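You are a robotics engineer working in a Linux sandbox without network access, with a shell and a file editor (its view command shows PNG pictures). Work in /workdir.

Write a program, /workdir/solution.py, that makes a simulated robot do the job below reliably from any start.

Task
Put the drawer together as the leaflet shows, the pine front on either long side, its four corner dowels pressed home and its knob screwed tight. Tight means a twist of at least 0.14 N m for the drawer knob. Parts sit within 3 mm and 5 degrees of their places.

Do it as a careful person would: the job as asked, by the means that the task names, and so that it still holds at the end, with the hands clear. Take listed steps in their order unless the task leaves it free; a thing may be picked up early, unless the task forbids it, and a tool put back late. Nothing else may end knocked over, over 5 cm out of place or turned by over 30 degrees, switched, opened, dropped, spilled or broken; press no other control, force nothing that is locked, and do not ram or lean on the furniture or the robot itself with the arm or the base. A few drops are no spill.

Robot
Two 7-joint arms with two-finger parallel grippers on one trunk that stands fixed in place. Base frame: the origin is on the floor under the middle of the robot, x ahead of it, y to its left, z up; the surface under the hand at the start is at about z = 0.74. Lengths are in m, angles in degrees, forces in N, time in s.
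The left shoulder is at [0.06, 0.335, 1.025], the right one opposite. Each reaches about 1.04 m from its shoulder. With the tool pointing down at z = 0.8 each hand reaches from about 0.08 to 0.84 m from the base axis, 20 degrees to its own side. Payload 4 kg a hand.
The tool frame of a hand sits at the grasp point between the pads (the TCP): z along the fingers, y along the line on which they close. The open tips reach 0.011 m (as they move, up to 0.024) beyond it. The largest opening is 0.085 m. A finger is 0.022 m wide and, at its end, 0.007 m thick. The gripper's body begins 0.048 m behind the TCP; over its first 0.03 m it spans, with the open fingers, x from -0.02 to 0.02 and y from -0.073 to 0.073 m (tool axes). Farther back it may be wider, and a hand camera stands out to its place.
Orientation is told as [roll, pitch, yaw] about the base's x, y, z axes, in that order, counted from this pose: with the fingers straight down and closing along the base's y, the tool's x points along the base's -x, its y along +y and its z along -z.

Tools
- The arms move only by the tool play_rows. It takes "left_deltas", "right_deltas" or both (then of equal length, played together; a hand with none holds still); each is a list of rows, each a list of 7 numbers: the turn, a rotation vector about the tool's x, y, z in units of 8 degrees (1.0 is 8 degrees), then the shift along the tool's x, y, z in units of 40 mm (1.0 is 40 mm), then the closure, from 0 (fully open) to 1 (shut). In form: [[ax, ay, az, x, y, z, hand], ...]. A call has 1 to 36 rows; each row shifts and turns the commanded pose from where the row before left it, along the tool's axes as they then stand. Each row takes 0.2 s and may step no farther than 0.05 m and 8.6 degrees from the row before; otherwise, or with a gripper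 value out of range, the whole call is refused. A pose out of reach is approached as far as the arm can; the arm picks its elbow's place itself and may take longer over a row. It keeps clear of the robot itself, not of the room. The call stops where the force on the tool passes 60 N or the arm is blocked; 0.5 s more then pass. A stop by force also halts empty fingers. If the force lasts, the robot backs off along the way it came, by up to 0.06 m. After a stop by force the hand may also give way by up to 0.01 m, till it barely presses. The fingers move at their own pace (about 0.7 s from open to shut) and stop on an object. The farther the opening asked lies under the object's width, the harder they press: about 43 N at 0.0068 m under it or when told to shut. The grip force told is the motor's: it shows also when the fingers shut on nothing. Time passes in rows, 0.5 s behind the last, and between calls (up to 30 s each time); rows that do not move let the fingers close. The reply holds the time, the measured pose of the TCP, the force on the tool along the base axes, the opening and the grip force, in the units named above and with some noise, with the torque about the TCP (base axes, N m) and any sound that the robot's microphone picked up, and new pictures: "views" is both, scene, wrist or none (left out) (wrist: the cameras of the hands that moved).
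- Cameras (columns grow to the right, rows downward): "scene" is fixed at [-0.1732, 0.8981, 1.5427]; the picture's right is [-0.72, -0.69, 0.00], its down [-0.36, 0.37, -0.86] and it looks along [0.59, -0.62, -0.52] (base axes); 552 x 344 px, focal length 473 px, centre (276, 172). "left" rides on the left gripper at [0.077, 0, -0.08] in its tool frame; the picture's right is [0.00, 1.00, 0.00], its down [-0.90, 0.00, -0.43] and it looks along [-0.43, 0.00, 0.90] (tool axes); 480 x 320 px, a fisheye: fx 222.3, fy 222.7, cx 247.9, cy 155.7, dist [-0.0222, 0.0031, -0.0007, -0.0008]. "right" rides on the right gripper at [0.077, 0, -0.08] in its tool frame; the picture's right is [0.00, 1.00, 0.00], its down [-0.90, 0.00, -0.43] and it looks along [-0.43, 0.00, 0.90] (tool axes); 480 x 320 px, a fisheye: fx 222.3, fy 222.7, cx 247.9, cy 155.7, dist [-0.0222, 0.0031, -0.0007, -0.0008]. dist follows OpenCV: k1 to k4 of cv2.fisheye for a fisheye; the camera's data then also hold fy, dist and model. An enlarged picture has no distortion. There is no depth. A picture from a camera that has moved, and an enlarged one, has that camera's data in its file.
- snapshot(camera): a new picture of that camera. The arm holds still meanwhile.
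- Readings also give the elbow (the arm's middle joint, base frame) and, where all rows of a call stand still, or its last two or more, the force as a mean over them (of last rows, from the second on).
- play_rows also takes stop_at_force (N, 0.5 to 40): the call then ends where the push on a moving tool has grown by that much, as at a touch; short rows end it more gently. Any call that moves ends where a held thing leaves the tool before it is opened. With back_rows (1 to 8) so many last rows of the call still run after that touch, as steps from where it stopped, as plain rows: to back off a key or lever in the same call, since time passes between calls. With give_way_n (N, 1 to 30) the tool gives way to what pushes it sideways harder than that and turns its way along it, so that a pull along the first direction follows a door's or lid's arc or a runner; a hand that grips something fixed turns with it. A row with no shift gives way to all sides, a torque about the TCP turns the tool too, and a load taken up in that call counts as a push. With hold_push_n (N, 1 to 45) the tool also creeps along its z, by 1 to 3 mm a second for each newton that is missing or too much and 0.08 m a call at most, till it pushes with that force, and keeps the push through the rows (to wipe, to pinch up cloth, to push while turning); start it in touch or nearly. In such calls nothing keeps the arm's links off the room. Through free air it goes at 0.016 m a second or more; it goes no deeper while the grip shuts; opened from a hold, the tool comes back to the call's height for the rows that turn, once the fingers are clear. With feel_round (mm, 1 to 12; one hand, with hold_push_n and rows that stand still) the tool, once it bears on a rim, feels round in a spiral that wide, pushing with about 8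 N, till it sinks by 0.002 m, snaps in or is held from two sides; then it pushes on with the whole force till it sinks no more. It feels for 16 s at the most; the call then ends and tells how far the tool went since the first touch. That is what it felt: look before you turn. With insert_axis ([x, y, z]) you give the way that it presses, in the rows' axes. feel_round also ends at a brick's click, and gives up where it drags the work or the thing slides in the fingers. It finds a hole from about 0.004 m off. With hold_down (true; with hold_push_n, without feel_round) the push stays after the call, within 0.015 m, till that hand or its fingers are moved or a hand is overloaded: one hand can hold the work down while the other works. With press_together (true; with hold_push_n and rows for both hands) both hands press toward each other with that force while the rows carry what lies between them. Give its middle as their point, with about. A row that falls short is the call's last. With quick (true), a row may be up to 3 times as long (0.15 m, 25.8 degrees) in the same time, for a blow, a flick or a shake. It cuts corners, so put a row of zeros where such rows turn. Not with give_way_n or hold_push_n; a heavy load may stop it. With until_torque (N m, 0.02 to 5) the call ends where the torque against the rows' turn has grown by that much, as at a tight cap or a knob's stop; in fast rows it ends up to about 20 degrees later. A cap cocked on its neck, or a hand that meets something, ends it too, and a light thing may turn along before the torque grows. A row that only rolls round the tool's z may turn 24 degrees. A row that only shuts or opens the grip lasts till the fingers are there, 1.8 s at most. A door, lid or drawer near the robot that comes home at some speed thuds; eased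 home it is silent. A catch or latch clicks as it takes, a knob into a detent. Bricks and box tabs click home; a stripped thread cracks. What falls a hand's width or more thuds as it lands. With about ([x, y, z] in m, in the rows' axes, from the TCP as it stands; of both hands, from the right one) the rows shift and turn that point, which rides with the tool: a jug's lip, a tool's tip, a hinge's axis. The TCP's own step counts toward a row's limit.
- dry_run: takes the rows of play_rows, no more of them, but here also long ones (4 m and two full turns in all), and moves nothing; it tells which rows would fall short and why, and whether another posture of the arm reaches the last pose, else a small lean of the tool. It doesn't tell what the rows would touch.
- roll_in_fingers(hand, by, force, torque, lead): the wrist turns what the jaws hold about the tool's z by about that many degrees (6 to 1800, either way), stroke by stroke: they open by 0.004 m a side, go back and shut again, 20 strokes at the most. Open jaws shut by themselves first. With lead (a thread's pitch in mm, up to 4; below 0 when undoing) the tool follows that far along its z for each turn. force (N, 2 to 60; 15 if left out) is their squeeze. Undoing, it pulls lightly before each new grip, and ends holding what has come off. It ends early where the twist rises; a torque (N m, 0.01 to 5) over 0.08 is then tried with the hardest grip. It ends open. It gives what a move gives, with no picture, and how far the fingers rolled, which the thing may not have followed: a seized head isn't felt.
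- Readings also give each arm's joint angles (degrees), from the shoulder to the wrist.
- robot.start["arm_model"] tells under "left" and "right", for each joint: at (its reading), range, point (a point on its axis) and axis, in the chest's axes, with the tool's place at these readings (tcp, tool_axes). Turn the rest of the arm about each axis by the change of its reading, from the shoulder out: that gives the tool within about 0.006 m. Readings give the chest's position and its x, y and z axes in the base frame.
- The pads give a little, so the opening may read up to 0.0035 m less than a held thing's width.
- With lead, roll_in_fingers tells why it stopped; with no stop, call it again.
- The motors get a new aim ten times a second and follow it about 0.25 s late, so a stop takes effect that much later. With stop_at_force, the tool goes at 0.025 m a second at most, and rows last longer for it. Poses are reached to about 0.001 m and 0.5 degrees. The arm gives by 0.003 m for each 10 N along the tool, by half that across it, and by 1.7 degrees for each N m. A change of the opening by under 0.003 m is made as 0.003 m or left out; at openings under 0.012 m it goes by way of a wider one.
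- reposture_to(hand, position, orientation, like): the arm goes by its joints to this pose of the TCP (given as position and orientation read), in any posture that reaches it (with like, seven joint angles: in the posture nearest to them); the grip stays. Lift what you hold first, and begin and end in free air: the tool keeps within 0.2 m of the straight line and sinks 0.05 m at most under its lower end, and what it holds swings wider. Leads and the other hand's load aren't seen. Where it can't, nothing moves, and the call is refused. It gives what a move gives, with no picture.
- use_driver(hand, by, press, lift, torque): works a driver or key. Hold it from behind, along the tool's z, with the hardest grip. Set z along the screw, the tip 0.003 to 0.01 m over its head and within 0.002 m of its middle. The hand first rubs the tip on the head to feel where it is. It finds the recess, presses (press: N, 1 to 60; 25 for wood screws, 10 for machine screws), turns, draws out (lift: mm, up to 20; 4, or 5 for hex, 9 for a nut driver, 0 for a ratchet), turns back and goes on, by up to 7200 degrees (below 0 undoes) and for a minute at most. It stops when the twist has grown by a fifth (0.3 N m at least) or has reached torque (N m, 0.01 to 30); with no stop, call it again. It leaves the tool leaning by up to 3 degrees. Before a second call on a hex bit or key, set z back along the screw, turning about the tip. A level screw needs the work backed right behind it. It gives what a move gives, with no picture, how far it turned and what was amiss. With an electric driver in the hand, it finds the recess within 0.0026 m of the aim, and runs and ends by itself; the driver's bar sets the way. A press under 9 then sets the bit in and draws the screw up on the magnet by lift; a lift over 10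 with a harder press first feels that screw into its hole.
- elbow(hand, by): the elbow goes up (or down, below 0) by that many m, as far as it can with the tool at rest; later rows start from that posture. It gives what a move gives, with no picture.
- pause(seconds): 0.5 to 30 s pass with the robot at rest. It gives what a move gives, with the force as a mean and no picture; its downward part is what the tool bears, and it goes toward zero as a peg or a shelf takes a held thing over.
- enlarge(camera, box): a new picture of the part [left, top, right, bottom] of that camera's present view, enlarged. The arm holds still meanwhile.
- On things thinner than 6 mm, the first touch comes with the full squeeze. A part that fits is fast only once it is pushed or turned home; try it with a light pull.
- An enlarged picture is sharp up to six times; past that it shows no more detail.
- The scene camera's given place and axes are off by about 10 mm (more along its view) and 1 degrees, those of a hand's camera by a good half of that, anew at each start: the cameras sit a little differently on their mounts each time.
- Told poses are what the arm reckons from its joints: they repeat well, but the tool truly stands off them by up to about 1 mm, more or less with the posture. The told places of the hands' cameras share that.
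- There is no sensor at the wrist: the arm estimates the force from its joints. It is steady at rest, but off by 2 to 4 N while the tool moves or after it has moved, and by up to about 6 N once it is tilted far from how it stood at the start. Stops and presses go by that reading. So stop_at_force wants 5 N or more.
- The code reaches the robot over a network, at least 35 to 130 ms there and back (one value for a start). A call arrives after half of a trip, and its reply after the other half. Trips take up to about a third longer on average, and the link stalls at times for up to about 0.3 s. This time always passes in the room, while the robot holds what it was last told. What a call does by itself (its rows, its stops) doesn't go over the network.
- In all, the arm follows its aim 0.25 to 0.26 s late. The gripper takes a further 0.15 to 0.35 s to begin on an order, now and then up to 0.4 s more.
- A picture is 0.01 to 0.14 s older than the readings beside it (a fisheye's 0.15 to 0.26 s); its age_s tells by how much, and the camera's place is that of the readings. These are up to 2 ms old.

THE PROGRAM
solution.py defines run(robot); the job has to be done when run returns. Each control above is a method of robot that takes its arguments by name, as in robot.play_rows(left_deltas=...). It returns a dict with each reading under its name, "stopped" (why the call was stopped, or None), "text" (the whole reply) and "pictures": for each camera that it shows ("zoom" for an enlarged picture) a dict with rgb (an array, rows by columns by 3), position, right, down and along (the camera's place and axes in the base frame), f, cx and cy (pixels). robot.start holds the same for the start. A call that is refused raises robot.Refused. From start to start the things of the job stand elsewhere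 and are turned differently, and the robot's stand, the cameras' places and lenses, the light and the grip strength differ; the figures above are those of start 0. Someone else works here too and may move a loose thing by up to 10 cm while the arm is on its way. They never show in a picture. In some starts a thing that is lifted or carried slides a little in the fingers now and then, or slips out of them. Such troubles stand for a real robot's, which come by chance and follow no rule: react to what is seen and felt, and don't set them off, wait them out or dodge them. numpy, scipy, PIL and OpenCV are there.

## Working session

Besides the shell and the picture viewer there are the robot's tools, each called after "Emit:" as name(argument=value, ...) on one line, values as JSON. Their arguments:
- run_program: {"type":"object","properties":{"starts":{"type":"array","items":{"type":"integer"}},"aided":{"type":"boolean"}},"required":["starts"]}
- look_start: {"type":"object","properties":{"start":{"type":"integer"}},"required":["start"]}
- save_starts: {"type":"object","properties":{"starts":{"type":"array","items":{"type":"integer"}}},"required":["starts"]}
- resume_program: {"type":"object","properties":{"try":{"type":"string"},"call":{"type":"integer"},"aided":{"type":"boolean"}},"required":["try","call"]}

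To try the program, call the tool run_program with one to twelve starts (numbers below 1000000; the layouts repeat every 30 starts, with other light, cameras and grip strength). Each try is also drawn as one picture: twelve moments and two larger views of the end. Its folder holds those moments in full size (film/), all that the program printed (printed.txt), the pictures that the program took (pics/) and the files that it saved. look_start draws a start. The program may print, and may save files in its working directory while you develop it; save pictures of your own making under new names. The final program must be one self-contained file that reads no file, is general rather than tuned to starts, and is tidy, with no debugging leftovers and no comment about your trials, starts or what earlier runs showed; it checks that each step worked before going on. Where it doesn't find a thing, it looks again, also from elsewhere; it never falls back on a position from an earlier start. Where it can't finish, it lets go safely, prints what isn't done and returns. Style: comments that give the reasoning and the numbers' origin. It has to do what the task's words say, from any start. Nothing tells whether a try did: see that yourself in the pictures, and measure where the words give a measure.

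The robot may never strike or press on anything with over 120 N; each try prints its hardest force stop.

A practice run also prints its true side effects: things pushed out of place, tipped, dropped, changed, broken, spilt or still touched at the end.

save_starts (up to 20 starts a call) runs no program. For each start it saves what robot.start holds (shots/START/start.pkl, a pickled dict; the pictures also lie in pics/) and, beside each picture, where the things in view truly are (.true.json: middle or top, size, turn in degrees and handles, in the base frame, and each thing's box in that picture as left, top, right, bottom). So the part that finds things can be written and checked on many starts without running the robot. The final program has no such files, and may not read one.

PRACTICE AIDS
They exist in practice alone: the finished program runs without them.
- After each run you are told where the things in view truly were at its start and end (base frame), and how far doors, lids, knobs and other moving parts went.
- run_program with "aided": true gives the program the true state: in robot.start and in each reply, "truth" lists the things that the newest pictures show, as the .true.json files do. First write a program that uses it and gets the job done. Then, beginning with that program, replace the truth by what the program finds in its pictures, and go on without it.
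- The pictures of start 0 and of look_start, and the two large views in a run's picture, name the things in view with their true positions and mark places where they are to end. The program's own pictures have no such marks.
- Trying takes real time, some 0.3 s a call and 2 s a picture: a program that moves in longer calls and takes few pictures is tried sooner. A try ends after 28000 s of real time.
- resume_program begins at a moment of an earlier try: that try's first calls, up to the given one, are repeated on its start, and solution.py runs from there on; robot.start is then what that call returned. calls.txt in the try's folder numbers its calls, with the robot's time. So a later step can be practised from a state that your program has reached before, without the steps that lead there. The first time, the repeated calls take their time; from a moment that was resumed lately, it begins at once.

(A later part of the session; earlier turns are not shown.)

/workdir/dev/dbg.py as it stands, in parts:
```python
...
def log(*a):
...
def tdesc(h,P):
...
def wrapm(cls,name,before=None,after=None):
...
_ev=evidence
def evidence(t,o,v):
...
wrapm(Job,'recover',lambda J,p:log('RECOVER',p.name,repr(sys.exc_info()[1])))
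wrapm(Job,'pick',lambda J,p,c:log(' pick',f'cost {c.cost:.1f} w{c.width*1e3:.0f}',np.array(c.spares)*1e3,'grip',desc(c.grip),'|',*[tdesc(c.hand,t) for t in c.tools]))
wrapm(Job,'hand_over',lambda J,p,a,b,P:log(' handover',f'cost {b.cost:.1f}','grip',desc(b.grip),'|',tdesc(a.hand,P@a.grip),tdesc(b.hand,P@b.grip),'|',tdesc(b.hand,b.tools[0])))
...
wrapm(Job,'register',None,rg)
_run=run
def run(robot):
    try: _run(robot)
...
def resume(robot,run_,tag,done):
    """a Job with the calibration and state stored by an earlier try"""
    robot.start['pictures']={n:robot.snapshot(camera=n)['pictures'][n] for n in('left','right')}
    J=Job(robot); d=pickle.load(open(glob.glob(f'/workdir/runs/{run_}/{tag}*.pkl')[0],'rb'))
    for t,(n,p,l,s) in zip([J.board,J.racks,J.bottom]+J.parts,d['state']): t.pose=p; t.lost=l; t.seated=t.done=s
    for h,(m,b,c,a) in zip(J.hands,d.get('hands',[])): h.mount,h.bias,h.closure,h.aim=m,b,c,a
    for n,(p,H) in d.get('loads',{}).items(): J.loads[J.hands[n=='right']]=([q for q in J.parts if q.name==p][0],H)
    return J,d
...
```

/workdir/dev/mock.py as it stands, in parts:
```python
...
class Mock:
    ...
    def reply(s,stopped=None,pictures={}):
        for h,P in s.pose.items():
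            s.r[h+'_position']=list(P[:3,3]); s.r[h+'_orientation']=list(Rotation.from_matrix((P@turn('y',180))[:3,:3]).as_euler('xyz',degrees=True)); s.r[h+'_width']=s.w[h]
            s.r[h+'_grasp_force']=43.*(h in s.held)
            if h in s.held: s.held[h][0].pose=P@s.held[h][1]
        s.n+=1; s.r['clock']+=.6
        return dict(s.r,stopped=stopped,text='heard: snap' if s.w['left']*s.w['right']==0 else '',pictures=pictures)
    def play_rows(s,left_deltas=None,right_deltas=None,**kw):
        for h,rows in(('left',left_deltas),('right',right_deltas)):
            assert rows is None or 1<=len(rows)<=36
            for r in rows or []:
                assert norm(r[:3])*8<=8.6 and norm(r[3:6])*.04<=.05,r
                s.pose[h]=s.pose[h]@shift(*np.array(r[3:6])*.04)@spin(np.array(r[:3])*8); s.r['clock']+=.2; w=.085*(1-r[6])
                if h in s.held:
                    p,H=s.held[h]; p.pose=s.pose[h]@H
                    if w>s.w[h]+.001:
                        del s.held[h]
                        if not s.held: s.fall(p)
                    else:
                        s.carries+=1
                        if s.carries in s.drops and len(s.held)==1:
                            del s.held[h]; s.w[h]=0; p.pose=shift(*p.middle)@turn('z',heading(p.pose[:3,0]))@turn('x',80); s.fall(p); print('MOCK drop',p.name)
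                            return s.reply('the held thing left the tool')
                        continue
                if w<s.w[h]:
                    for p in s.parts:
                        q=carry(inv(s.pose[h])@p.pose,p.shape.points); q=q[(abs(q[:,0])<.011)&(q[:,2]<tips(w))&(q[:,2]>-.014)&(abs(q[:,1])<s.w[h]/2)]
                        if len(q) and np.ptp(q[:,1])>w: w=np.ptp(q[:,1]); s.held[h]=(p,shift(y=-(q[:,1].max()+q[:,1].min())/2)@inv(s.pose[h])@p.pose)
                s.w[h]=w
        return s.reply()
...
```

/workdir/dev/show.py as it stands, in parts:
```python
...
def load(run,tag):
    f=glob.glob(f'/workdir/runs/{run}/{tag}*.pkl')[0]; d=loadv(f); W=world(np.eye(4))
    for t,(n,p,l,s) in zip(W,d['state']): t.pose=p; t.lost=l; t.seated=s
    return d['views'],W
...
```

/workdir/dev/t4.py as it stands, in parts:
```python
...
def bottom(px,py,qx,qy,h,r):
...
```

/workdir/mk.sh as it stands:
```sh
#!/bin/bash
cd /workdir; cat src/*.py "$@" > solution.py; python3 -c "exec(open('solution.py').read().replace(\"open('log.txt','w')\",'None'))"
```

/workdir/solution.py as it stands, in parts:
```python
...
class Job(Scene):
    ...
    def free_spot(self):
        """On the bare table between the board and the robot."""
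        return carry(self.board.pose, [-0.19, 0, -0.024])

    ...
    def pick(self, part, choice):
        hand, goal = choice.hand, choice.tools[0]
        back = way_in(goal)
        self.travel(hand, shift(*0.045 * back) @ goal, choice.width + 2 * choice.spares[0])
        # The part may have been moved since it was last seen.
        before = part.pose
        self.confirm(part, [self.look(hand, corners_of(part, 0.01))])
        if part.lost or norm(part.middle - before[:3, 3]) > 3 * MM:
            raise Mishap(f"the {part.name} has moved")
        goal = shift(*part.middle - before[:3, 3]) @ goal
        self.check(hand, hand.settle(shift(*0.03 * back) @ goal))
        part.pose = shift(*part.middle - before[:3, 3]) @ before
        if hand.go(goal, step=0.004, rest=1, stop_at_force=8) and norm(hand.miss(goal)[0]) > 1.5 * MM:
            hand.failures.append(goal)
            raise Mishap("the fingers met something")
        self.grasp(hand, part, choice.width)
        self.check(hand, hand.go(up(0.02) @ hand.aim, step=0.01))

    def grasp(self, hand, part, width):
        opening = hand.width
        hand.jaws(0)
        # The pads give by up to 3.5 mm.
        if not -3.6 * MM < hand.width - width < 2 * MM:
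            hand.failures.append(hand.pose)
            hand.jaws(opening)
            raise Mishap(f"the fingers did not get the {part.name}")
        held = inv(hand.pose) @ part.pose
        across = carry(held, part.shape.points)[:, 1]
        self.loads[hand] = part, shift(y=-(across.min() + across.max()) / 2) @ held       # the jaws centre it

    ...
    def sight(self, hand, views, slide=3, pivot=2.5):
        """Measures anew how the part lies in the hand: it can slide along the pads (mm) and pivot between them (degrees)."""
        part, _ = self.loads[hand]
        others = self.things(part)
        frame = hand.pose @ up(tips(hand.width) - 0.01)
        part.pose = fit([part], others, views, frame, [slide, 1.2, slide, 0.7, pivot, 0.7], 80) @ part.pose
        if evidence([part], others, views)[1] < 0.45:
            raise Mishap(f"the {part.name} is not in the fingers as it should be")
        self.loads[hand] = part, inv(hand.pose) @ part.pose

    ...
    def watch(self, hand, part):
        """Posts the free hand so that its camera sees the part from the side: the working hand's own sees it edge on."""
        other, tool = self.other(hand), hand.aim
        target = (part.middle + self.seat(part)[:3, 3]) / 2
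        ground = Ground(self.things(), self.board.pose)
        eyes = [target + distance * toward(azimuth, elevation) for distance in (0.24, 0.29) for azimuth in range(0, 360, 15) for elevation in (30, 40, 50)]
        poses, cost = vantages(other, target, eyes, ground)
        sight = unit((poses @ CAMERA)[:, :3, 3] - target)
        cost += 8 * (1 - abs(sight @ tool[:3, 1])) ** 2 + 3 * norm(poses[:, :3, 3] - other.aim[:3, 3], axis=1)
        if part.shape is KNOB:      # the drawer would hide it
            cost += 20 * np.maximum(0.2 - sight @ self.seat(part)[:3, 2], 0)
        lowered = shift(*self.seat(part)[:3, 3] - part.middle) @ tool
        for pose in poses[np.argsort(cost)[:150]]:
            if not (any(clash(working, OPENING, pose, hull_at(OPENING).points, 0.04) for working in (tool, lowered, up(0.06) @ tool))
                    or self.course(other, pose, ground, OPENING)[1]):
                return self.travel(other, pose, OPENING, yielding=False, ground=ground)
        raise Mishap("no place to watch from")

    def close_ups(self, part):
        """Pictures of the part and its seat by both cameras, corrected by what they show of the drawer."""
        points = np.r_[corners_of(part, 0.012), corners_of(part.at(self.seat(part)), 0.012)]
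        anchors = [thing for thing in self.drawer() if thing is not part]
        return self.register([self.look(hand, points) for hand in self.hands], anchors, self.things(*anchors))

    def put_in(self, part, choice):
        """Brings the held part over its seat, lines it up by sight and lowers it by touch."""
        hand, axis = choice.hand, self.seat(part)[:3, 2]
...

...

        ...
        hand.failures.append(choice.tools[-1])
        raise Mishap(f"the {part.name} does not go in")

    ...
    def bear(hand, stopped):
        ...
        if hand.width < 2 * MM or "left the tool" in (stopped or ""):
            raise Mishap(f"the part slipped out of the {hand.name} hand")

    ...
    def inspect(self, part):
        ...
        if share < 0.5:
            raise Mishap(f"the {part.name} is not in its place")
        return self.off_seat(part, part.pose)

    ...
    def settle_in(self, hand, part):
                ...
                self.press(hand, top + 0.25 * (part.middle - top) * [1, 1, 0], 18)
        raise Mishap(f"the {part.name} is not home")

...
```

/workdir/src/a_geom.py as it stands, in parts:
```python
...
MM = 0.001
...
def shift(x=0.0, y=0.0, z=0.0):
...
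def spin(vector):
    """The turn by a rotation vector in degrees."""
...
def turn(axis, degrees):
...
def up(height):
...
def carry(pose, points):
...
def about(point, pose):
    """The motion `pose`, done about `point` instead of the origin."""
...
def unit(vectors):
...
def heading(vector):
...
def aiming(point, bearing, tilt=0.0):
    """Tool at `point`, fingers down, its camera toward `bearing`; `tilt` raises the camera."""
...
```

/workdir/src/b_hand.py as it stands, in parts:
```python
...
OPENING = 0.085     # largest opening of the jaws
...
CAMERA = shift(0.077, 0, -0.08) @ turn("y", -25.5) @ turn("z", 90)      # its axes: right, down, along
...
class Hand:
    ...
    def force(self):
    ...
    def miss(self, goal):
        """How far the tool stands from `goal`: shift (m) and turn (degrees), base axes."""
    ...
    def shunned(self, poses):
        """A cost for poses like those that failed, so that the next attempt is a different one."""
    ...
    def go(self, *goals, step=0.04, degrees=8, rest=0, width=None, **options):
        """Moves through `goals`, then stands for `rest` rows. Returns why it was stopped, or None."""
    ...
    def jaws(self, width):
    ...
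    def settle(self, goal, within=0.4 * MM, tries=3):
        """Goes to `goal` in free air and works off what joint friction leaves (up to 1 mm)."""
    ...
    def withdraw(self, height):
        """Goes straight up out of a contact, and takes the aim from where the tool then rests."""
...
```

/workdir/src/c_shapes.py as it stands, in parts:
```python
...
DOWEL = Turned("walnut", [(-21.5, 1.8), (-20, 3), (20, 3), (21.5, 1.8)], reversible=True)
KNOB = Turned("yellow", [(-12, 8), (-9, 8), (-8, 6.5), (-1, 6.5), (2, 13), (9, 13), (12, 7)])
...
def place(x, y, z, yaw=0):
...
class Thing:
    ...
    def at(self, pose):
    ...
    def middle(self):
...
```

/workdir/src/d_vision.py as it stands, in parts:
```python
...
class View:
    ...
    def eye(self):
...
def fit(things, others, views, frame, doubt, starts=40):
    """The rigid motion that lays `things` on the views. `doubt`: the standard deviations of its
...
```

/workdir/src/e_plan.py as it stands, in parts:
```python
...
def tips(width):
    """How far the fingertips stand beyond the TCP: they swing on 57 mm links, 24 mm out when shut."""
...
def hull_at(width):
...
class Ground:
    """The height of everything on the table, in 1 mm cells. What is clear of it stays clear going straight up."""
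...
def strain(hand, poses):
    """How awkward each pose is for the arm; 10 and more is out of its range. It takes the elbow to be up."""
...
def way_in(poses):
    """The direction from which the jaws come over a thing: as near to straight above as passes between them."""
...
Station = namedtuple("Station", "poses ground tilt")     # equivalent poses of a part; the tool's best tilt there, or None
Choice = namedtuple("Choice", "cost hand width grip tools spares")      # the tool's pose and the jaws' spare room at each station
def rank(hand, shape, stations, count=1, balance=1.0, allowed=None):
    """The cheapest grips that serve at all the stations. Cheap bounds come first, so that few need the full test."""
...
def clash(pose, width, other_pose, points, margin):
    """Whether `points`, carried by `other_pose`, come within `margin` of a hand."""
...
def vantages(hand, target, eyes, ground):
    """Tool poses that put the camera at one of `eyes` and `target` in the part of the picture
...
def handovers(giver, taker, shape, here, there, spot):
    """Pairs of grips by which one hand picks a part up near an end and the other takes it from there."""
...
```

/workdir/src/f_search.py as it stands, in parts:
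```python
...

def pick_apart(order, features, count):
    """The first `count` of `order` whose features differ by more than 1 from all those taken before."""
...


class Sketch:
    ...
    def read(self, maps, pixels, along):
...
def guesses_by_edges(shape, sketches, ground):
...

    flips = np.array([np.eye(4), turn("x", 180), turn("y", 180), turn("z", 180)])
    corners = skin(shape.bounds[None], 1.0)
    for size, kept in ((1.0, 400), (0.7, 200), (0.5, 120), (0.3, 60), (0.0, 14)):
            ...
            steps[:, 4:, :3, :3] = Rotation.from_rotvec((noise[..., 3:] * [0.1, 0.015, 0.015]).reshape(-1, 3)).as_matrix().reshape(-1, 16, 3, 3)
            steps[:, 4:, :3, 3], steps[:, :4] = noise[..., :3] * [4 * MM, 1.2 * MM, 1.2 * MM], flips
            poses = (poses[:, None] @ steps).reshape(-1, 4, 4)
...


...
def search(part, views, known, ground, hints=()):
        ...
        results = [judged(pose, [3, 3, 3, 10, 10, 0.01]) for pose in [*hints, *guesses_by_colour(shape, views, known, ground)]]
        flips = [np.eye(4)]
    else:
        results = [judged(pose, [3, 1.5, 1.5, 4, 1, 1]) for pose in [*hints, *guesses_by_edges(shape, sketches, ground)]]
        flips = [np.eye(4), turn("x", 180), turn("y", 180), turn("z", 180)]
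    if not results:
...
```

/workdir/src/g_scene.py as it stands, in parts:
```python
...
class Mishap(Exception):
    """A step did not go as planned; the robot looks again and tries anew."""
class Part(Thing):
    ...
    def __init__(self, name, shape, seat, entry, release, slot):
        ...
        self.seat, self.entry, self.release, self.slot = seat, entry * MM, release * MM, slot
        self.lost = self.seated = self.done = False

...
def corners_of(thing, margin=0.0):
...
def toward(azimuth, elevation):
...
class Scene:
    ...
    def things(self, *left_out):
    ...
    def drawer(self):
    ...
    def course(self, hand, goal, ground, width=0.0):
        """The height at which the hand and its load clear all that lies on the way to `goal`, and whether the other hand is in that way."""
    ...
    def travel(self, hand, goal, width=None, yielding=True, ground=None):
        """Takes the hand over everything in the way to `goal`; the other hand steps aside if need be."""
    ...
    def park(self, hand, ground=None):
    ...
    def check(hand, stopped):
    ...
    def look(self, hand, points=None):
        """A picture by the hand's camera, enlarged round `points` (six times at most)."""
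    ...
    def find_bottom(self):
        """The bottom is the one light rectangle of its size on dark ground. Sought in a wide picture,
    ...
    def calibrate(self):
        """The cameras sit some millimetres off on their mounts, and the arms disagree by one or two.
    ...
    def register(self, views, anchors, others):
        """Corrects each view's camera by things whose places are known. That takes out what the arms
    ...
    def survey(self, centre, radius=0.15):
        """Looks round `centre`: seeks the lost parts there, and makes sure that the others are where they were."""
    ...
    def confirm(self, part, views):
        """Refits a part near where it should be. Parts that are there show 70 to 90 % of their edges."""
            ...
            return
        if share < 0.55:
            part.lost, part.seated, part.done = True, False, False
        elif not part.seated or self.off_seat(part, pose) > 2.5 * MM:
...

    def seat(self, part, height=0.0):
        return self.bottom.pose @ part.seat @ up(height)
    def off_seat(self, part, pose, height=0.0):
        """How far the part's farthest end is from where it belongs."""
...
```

```bash
cd /workdir && cat > src/h_job.py <<'E'


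# ---------------------------------------------------------------- the job

def cheapest(choices):
    return min(choices, key=lambda choice: choice[0], default=None)


class Job(Scene):

    def prepare(self):
        board = self.find_bottom()
        for thing in (self.board, self.racks, self.bottom):
            thing.pose = board
        for part in self.parts:
            part.pose = board @ part.slot
        self.calibrate()
        for y in (-230, 0, 240):
            self.survey((board @ place(55, y, 0))[:3, 3], 0.17)

    def free_spot(self, y=0):
        """On the bare table between the board and the robot."""
        return (self.board.pose @ place(-190, y, -24))[:3, 3]

    # ---- taking

    def fetch(self, part):
        """Gets the part into a hand, in a grip by which it can go in; returns that grip's Choice."""
        shape, ground = part.shape, self.ground(part)
        here = Station([part.pose], ground, None)
        # Tilted by 20 degrees, a hand's camera sees both what it holds and where that goes.
        there = Station([self.seat(part, part.release) @ twin for twin in shape.twins], ground, 50 if shape is KNOB else 20)
        direct, relay = cheapest(choice for hand in self.hands for choice in rank(hand, shape, [here, there])), None
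        if isinstance(shape, Blocks) and (not direct or direct.cost > 12):
            spot = self.free_spot() + [0, 0, 0.08]
            relay = cheapest(plan for hand in self.hands for plan in handovers(hand, self.other(hand), shape, here, there, spot))
        if relay and (not direct or relay[0] + 4 < direct.cost):
            _, first, second, pose = relay
            self.pick(part, first)
            self.hand_over(part, first, second, pose)
            return second
        if direct:
            self.pick(part, direct)
            return direct
        self.turn_over(part, here)
        raise Mishap(f"the {part.name} had to be laid down for another grip")

    def turn_over(self, part, here):
        """Takes the part by any grip and lays it on the free table."""
        attitudes = [turn("y", tilt) for tilt in (0, 70)] if part.shape is KNOB else [turn("x", roll) for roll in (90, 270)] + [np.eye(4)] * (part.shape is not DOWEL)
        poses = np.array([shift(*self.free_spot(y)) @ turn("z", yaw) @ attitude for y in (-90, 90) for yaw in range(0, 360, 30) for attitude in attitudes])
        poses[:, 2, 3] += 3 * MM - here.ground.gap(poses, part.shape.points)
        choice = cheapest(choice for hand in self.hands for choice in rank(hand, part.shape, [here, Station(poses, here.ground, None)], 1, 0.2))
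        if not choice:
            raise Mishap(f"there is no room to grip the {part.name}")
        self.pick(part, choice)
        self.set_down(choice.hand, choice.tools[1])

    def reach_for(self, part, choice):
        hand, goal, before = choice.hand, choice.tools[0], part.pose
        back = way_in(goal)
        self.travel(hand, shift(*0.045 * back) @ goal, choice.width + 2 * choice.spares[0])
        # The part may have been moved since it was last seen.
        self.confirm(part, [self.look(hand, corners_of(part, 0.01))])
        off = shift(*part.middle - before[:3, 3])
        if part.lost or norm(off[:3, 3]) > 3.5 * MM:
            raise Mishap(f"the {part.name} has moved")
        goal, part.pose = off @ goal, off @ before
        self.check(hand, hand.settle(shift(*0.028 * back) @ goal, 0.1 * choice.spares[0]))
        if hand.go(goal, step=0.004, rest=1, stop_at_force=8) and norm(hand.miss(goal)[0]) > 2 * MM:
            hand.failures.append(goal)
            raise Mishap("the fingers met something")
        self.grasp(hand, part, choice.width)

    def pick(self, part, choice):
        self.reach_for(part, choice)
        part.seated = False
        self.check(choice.hand, choice.hand.go(up(0.02) @ choice.hand.aim, step=0.01))

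    def grasp(self, hand, part, width):
        opening = hand.width
        hand.jaws(0)
        # The pads give by up to 3.5 mm.
        if not -3.6 * MM < hand.width - width < 2 * MM:
            hand.failures.append(hand.pose)
            hand.jaws(opening)
            raise Mishap(f"the fingers did not get the {part.name}")
        held = inv(hand.pose) @ part.pose
        across = carry(held, part.shape.points)[:, 1]
        self.loads[hand] = part, shift(y=-(across.min() + across.max()) / 2) @ held       # the jaws centre it

    def hand_over(self, part, first, second, pose):
        giver, taker = first.hand, second.hand
        self.travel(giver, pose @ first.grip)
        self.things()
        self.travel(taker, part.pose @ second.grip @ up(-0.14), second.width + 0.02, yielding=False)
        try:
            for distance in (0.075, 0.045):
                self.check(taker, taker.go(part.pose @ second.grip @ up(-distance), rest=2))
                self.sight(giver, [self.look(hand, corners_of(part, 0.01)) for hand in (taker, giver)])
            goal = part.pose @ second.grip
            if clash(giver.pose, first.width + 0.016, goal, hull_at(taker.width).points, 0.0):
                raise Mishap(f"the {part.name} has shifted too far to be handed over")
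            self.check(taker, taker.settle(goal @ up(-0.04), 0.7 * MM))
            self.check(taker, taker.go(goal, step=0.004, rest=1, stop_at_force=10))
            self.grasp(taker, part, second.width)
        except Mishap:
            taker.go(taker.aim @ up(-0.12), step=0.02)
            self.park(taker)
            raise
        del self.loads[giver]
        giver.jaws(first.width + 0.016)
        self.check(giver, giver.go(giver.aim @ up(-0.12), step=0.02))
        self.park(giver)

    def sight(self, hand, views):
        """Measures anew how the part lies in the hand, where it can slide along the pads and pivot between them."""
        part, _ = self.loads[hand]
        others, frame = self.things(part), hand.pose @ up(tips(hand.width) - 0.01)
        self.still_held(hand)
        found = []
        for doubt, starts in (([3, 1.2, 3, 0.7, 2.5, 0.7], 80), ([7, 1.5, 7, 3, 8, 1.5], 400)):
            pose = fit([part], others, views, frame, doubt, starts) @ part.pose
            found.append((evidence([part.at(pose)], others, views)[1], pose))
            if found[-1][0] > 0.65:
                break
        share, pose = max(found, key=lambda result: result[0])
        if share < 0.42:
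            raise Mishap(f"the {part.name} is not in the fingers as it should be")
        part.pose, self.loads[hand] = pose, (part, inv(hand.pose) @ pose)

    @staticmethod
    def still_held(hand, stopped=None):
        if hand.width < 2 * MM or "left the tool" in (stopped or ""):
            raise Mishap(f"the part slipped out of the {hand.name} hand")

    # ---- putting in

    def watch(self, hand, part):
        """Posts the free hand so that its camera sees the part from the side: the working hand's own sees it edge on."""
        other, tool = self.other(hand), hand.aim
        ground = Ground(self.things(), self.board.pose)
        target = (part.middle + self.seat(part)[:3, 3]) / 2
        eyes = [target + distance * toward(azimuth, elevation) for distance in (0.24, 0.29) for azimuth in range(0, 360, 15) for elevation in (30, 40, 50)]
        poses, cost = vantages(other, target, eyes, ground)
        sight = unit((poses @ CAMERA)[:, :3, 3] - target)
        cost += 8 * (1 - abs(sight @ tool[:3, 1])) ** 2 + 3 * norm(poses[:, :3, 3] - other.aim[:3, 3], axis=1)
        if part.shape is KNOB:      # the drawer would hide it
            cost += 20 * np.maximum(0.2 - sight @ self.seat(part)[:3, 2], 0)
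        lowered = shift(*self.seat(part)[:3, 3] - part.middle) @ tool
        for pose in poses[np.argsort(cost)[:200]]:
            if not (any(clash(working, OPENING, pose, hull_at(OPENING).points, 0.04) for working in (tool, lowered, up(0.06) @ tool))
                    or self.course(other, pose, ground, OPENING)[1]):
                return self.travel(other, pose, OPENING, yielding=False, ground=ground)
        hand.failures.append(lowered)
        raise Mishap("there is no place to watch from")

    def close_ups(self, part):
        """Pictures of the part and its seat by both cameras, corrected by what they show of the drawer."""
        points = np.r_[corners_of(part, 0.012), corners_of(part.at(self.seat(part)), 0.012)]
        anchors = [thing for thing in self.drawer() if thing is not part]
        return self.register([self.look(hand, points) for hand in self.hands], anchors, self.things(*anchors))

    def put_in(self, part, choice):
        """Brings the held part over its seat, lines it up by sight and lowers it by touch."""
        hand, axis = choice.hand, self.seat(part)[:3, 2]
        twin = inv(self.seat(part, part.release)) @ choice.tools[-1] @ inv(choice.grip)

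        def tool(height):
            return self.seat(part, height) @ twin @ inv(self.loads[hand][1])

        def left_to_go():
            return (hand.pose @ self.loads[hand][1] - self.seat(part, part.release))[:3, 3] @ axis

        # A part may have slid by 6 mm and pivoted by 4 degrees, which is 14 mm at its end.
        self.travel(hand, tool(part.entry + 0.016))
        self.watch(hand, part)
        views = self.close_ups(part)
        self.sight(hand, views)
        if wrong_way_round(part, self.things(part), views):
            raise Mishap(f"the {part.name} is held the wrong way round")
        for _ in range(4):
            for _ in range(4):
                self.check(hand, hand.settle(tool(part.entry + 0.005), 0.7 * MM))
                held = self.loads[hand][1]
                self.sight(hand, self.close_ups(part))
                if np.ptp([carry(pose, part.shape.points[::7]) for pose in (held, self.loads[hand][1])], axis=0).max() < 2 * MM:
                    break
            self.check(hand, hand.settle(tool(part.entry + 0.002), 0.35 * MM))
            for feel in (False, True):
                if feel:
                    self.still_held(hand, hand.go(hand.aim, rest=1, hold_push_n=8 if part.shape is KNOB else 14, feel_round=3,
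                                                  insert_axis=(-axis @ hand.aim[:3, :3]).tolist()))
                    hand.aim = hand.pose
                depth = max(left_to_go(), 0) + 1.5 * MM
                self.still_held(hand, hand.go(shift(*-depth * axis) @ hand.aim, step=0.002, rest=1, stop_at_force=8))
                if left_to_go() > 1.2 * MM:     # it may be home all the same, if it has slid in the fingers
                    self.sight(hand, self.close_ups(part))
                if left_to_go() < 1.5 * MM:
                    return
            self.check(hand, hand.go(shift(*(part.entry - part.release + 0.005 - left_to_go()) * axis) @ hand.aim, step=0.01))
        hand.failures.append(choice.tools[-1])
        raise Mishap(f"the {part.name} does not go in")

    def let_go(self, hand, width):
        self.things()
        del self.loads[hand]
        hand.jaws(width)
        self.check(hand, hand.go(shift(*0.035 * way_in(hand.aim)) @ hand.aim, step=0.012, rest=2))

    def entered(self, part):
        """Whether the part is on its way into its seat, so that pushing (or turning) alone can bring it home."""
        height = (inv(self.seat(part)) @ part.pose)[2, 3]
        return -2.5 * MM < height < part.entry - 2 * MM and self.off_seat(part, part.pose, height) < (3 * MM if isinstance(part.shape, Turned) else 3 * MM + height)

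    def inspect(self, part):
        """Measures a part that has been let go over its seat; returns by how much it stands proud."""
        part.pose = self.seat(part, part.release / 2)
        views, others = self.close_ups(part), self.things(part)
        poses = [fit([part.at(pose)], others, views, pose, [1, 0.7, 3, 1, 1.5, 0.5], 40) @ pose
                 for pose in (self.seat(part, height) for height in np.arange(0, part.release + 0.009, 0.008))]
        share, part.pose = max(((evidence([part.at(pose)], others, views)[1], pose) for pose in poses), key=lambda result: result[0])
        if share < 0.42 or not self.entered(part):
            part.lost = True
            raise Mishap(f"the {part.name} is not in its place")
        return carry(inv(self.seat(part)) @ part.pose, part.shape.bounds * [1, 0, 0])[:, 2].max()

    def over(self, hand, point):
        """The pose in which the shut fingertips stand upright on `point`, their broad side along the arm."""
        return aiming(point + [0, 0, tips(0)], heading(point - hand.shoulder))

    def press(self, hand, point, force):
        """Pushes straight down on `point`, in steps, until the force is reached or something snaps."""
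        goal = self.over(hand, point)
        self.travel(hand, up(0.008) @ goal, 0.0)
        unloaded, hand.heard = hand.force[2], ""
        hand.go(up(-0.025) @ goal, step=0.002, stop_at_force=8)
        for _ in range(25):
            missing, off = force - (hand.force[2] - unloaded), hand.miss(goal)[0] * [1, 1, 0]
            if missing < 1.5 or "snap" in hand.heard or norm(off) > 7 * MM:
                break
            # The arm gives by 0.3 to 0.8 mm a newton, and as it gives the fingertips creep outward, which is taken back.
            if hand.go(shift(*-off) @ up(-np.clip(0.35 * MM * missing, MM, 6 * MM)) @ hand.aim, step=0.003, rest=1):
                break
        self.check(hand, hand.go(up(0.025) @ goal, step=0.01, rest=2))

    def push_home(self, hand, part):
        """Presses on the part until it is home: a dowel snaps in, the others are a loose fit."""
        for _ in range(3):
            proud = self.inspect(part)
            if proud < (0.5 if part.shape is DOWEL else 1.3) * MM and (part.shape is not DOWEL or part.pressed):
                return
            top = carry(part.pose, part.shape.points)
            top = top[top[:, 2] > top[:, 2].max() - 0.5 * MM].mean(0)
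            # Push fits take up to 45 N, the reading may be 6 N off, and the robot stops at 60 N.
            self.press(hand, top + 0.25 * (part.middle - top) * [1, 1, 0], 56 if part.shape is DOWEL else 18)
            part.pressed = True
            if "snap" in hand.heard:
                return
        if part.shape is not DOWEL and self.inspect(part) < 2 * MM:
            return
        part.jammed = part.shape is not DOWEL
        raise Mishap(f"the {part.name} is not home")

    def screw(self, hand, part):
        """Turns the knob by swinging the hand round the stud: 48 mm over the table, the hand cannot lie along it."""
        self.things()
        start, axis, ground = hand.aim, -self.seat(part)[:3, 2], self.ground(part)
        head, gap = carry(part.pose, [0, 0, 5.5 * MM]), max(0.0, (inv(self.seat(part)) @ part.pose)[2, 3])
        self.park(self.other(hand))

        def swung(angle, advance):
            return shift(*advance * axis) @ about(head, spin(axis * angle)) @ start

        def limit(sign):
            poses = np.array([swung(sign * angle, gap) for angle in range(5, 45, 5)])
            return sign * 5 * np.cumprod((strain(hand, poses) < 7) & (ground.gap(poses, hull_at(0.036).points) > 0)).sum()

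        def swing_to(a, b, advance, step):
            self.check(hand, hand.go(*[swung(angle, advance) for angle in np.linspace(a, b, int(abs(b - a) / step) + 2)[1:]], rest=2))

        low, high, turned, squeeze, twists = limit(-1), limit(1), 0, 2.5 * MM, []
        log("range", low, high, gap)
        swing_to(0, low, 1.0 * MM, 5)
        while turned < gap / (0.8 * MM) * 360 + 900:
            # The thread's pitch is 0.8 mm. The hand keeps a little ahead of it, and more so till it has caught.
            advance = min(turned / 360 * 0.8 * MM, gap) + (1.5 if turned < 100 else 0.7) * MM
            swing_to(low, high, advance, 5)
            turned += high - low
            loaded, width, grip = hand.moment @ axis, hand.width, hand.readings[hand.name + "_grasp_force"]
            self.loads.pop(hand, None)
            hand.go(hand.aim, width=0.034, rest=2)
            twists.append(hand.moment @ axis - loaded)
            log("stroke", turned, round(loaded, 2), round(twists[-1], 2), round(width * 1e3, 1), grip, hand.force)
            if len(twists) > 2 and min(twists[-2:]) > 0.2:
                break
            swing_to(high, low, advance, 8)
            hand.jaws(0.026 - squeeze)
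        swing_to(high, 0, advance, 8)
        self.check(hand, hand.go(shift(*-0.02 * axis) @ hand.aim, step=0.012, rest=2))
        self.watch(hand, part)
        self.inspect(part)

    # ---- the whole

    def install(self, part):
        if part.jammed or not self.entered(part):
            part.jammed = False
            choice = self.fetch(part)
            hand = choice.hand
            self.put_in(part, choice)
            if part.shape is not KNOB:
                self.let_go(hand, choice.width + 2 * choice.spares[-1])
        elif part.shape is KNOB:
            choice = cheapest(choice for hand in self.hands for choice in rank(hand, KNOB, [Station([part.pose], self.ground(part), 45)]))
            if not choice:
                raise Mishap("there is no room to grip the knob")
            hand = choice.hand
            self.reach_for(part, choice)
        else:
            hand = min(self.hands, key=lambda hand: strain(hand, self.over(hand, part.middle)) + hand.shunned(self.over(hand, part.middle)))
            self.travel(hand, self.over(hand, part.middle + [0, 0, 0.05]), 0.04)
            self.watch(hand, part)
        if part.shape is KNOB:
            self.screw(hand, part)
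        else:
            self.push_home(hand, part)
        part.pose, part.seated = self.seat(part), True

    def set_down(self, hand, goal):
        """Lowers what the hand holds at `goal` until it touches, and lets go."""
        self.travel(hand, up(0.012) @ goal)
        room = self.ground().gap(hand.aim, hull_at(hand.width + 0.012).points)[0]
        hand.go(up(-min(0.018, room - MM)) @ hand.aim, step=0.003, stop_at_force=6)
        part = self.loads[hand][0]
        self.let_go(hand, hand.width + 0.012)
        part.lost = True

    def put_aside(self, hand):
        """Sets what the hand holds on the free table, at the attitude that it has."""
        self.things()
        part, held = self.loads[hand]
        poses = np.array([shift(*self.free_spot(y)) @ turn("z", yaw) @ shift(*-part.middle) @ hand.aim for y in (-120, 0, 120) for yaw in range(0, 360, 20)])
        poses[:, 2, 3] += 3 * MM - self.ground().gap(poses, np.r_[carry(held, part.shape.points), hull_at(hand.width + 0.012).points])
        self.set_down(hand, poses[(strain(hand, poses) + 20 * poses[:, 2, 3] + hand.shunned(poses)).argmin()])

    def free_hands(self):
        """Whatever a hand still holds is put aside, or else let go where it is; then the hands rise."""
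        self.things()
        for hand in self.hands:
            hand.aim = hand.pose
            if hand in self.loads and hand.width > 2 * MM:
                try:
                    part = self.loads[hand][0]
                    if part.shape is not KNOB or not self.entered(part):
                        self.check(hand, hand.go(shift(*0.02 * self.seat(part)[:3, 2]) @ hand.aim, step=0.01))
                        self.put_aside(hand)
                except Mishap:
                    self.things()
                    hand.go(up(-0.08) @ hand.aim, step=0.005, stop_at_force=6) if hand.width > 2 * MM else None
            if hand in self.loads:
                self.loads.pop(hand)[0].lost = True
                if hand.width > 2 * MM:
                    hand.jaws(hand.width + 0.01)
            if hand.aim[2, 3] < self.bottom.middle[2] + 0.12:
                hand.withdraw(0.06)

    def recover(self, part):
        """Finds out where things lie now: round where the part was, then farther and farther away."""
        self.free_hands()
        self.survey(np.r_[part.middle[:2], self.bottom.middle[2]], 0.11 if isinstance(part.shape, Turned) else 0.15)
        regions = [(self.board.pose @ place(x, y, 0))[:3, 3] for x in (-170, 70) for y in range(-440, 441, 220)]
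        for centre in sorted(regions, key=lambda centre: norm(centre - part.middle)):
            if any(other.lost for other in self.parts):
                self.survey(centre, 0.17)

    def assemble(self):
        attempts = dict.fromkeys(self.parts, 0)
        while not all(part.seated for part in self.parts):
            part = next(part for part in self.parts if not part.seated)
            attempts[part] += 1
            if attempts[part] > 10:
                return
            try:
                if part.lost:
                    raise Mishap(f"the {part.name} has not been found")
                self.install(part)
                if all(other.seated for other in self.parts):
                    self.survey(self.bottom.middle, 0.14)
            except Mishap as mishap:
                print(f"Trying again: {mishap}.")
                attempts[part] += 3 * part.lost
                try:
                    self.recover(part)
                except Mishap as further:
                    print(f"While looking again: {further}.")


def run(robot):
    job = Job(robot)
    try:
        job.prepare()
        job.assemble()
        job.free_hands()
        for hand in job.hands:
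            job.park(hand)
    except Mishap as mishap:
        print(f"Stopped: {mishap}.")
    missing = [part.name for part in job.parts if not part.seated]
    print("Not done: " + ", ".join(missing) + "." if missing else "The drawer is assembled.")
E
python3 - <<'E'
p='/workdir/src/g_scene.py'; s=open(p).read()
s=s.replace("self.lost = self.seated = self.done = False","self.lost = self.seated = self.pressed = self.jammed = False")
a=s.index('        if share < 0.55:\n            part.lost'); b=s.index('    def seat(')
s=s[:a]+'''        if share < (0.55 if len(views) > 1 and not part.seated else 0.42):
            part.lost, part.seated = True, False
        elif not part.seated or self.off_seat(part, pose) > 3 * MM:
            part.pose, part.seated = pose, False

'''+s[b:]
open(p,'w').write(s)
p='/workdir/src/f_search.py'; s=open(p).read()
s=s.replace('''def pick_apart(''','''FLIPS = np.array([np.eye(4), turn("x", 180), turn("y", 180), turn("z", 180)])      # these leave a box as it is


def pick_apart(''',1)
s=s.replace('''    flips = np.array([np.eye(4), turn("x", 180), turn("y", 180), turn("z", 180)])
''','').replace("1.2 * MM], flips","1.2 * MM], FLIPS").replace('''flips = [np.eye(4), turn("x", 180), turn("y", 180), turn("z", 180)]''','flips = FLIPS').replace("flips = [np.eye(4)]","flips = FLIPS[:1]")
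s+='''

def wrong_way_round(part, others, views):
    """Whether a panel's grooves and notches are clearly elsewhere than they are believed to be."""
    if isinstance(part.shape, Turned):
        return False
    scores = [expected * (share - 0.5) for expected, share in (evidence([part.at(part.pose @ flip)], others, views) for flip in FLIPS)]
    return max(scores) > scores[0] + 4
'''
open(p,'w').write(s)
p='/workdir/dev/dbg.py'; s=open(p).read()
s=s.replace("t.seated=t.done=s","t.seated=s").replace("wrapm(Job,'pick',","wrapm(Job,'reach_for',")
s=s.replace("_run=run\n","""_ww=wrong_way_round
def wrong_way_round(p,o,v):
    if isinstance(p.shape,Blocks): log('  flips',np.array([e*(s-.5) for e,s in (_ev([p.at(p.pose@f)],o,v) for f in FLIPS)]))
    return _ww(p,o,v)
wrapm(Job,'set_down',lambda J,h,g:log(' set down',tdesc(h,g)))
_run=run
""")
open(p,'w').write(s)
E
./mk.sh dev/dbg.py; sed -i 's/s.r\[h+._grasp_force.\]=43.\*(h in s.held)/s.r[h+"_grasp_force"]=43.*(h in s.held); s.r[h+"_elbow"]=[0,0,2]; s.r[h+"_joint angles"]=[0]*7/' dev/mock.py; (timeout 400 python3 dev/mock.py 3 20 > /tmp/mock.out 2>&1; tail -5 /tmp/mock.out; grep -v heard /tmp/mock/log.txt | grep -A12 "RECOVER\|Traceback" | cut -c1-200 | head -40; tail -3 /tmp/mock/log.txt | cut -c1-200)
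```

```text
[71 163s 95r] RECOVER right side Mishap('the left hand was stopped: the held thing left the tool')
[73 166s 95r]  survey [ 615.1 -149.   764.4]
[84 197s 112r]   seek right side ('[ 614.9 -149.   781.4] x[100   0   0] z[  0 -99  17]', [233.31, 0.77]) d003_seek
[84 197s 112r] INSTALL right side [ 614.9 -149.   781.4] x[100   0   0] z[  0 -99  17]
[84 197s 113r]  pick cost 1.3 w48 [7.] grip [-44.   12.3  -0. ] x[87 50  0] z[ 50 -87   0] | left [ 570.9 -146.9  793.5] lean[ -8.7 -30.1] b3
[86 202s 117r]   confirm right side  [-0.6  0.1 -0.1 -0.1 -0.2 -0. ] [53. 81.] 
[89 206s 117r]   grasp 48.1 [0. 0. 0.]
[90 207s 117r]  handover cost 0.3 grip [ 1.5  0.  25.5] x[97  0 26] z[ 26   0 -97] | left [395.3 -24.9 858.3] lean[-40.2   1.7] b15 right [433.3 -58.9 842. ] lean[42.3  3.2] b-29 | right [ 616.6 -149.
[95 216s 121r]   sight [-0.  -0.1  0.1  0.3 -0.1  0.2] [92. 75.] rel seat [-190.   109.1   38.6] d004_sight
[98 218s 126r]   sight [ 0.1  0.   0.1 -0.1 -0.  -0.1] [97. 74.] rel seat [-189.9  109.    38.5] d005_sight
[101 223s 126r]   grasp 12.3 [0. 0. 0.]
[106 238s 126r]   watch left [562.9  35.3 881. ] lean[-59.1 -10.4] b-80
[108 239s 133r]   sight [ 0.4  0.3 -0.1 -0.5 -0.  -0.2] [93. 65.] rel seat [ 0.4 -0.3 26.2] d006_sight
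[343 652s 397r]   confirm short divider 2  [-0.7 -0.1  0.2 -0.3 -0.1 -0. ] [45. 92.] 
[346 656s 397r]   grasp 6.0 [0. 0. 0.]
[349 662s 397r]   watch right [ 563.  -250.2  898.1] lean[ 59.1 -10.4] b80
```

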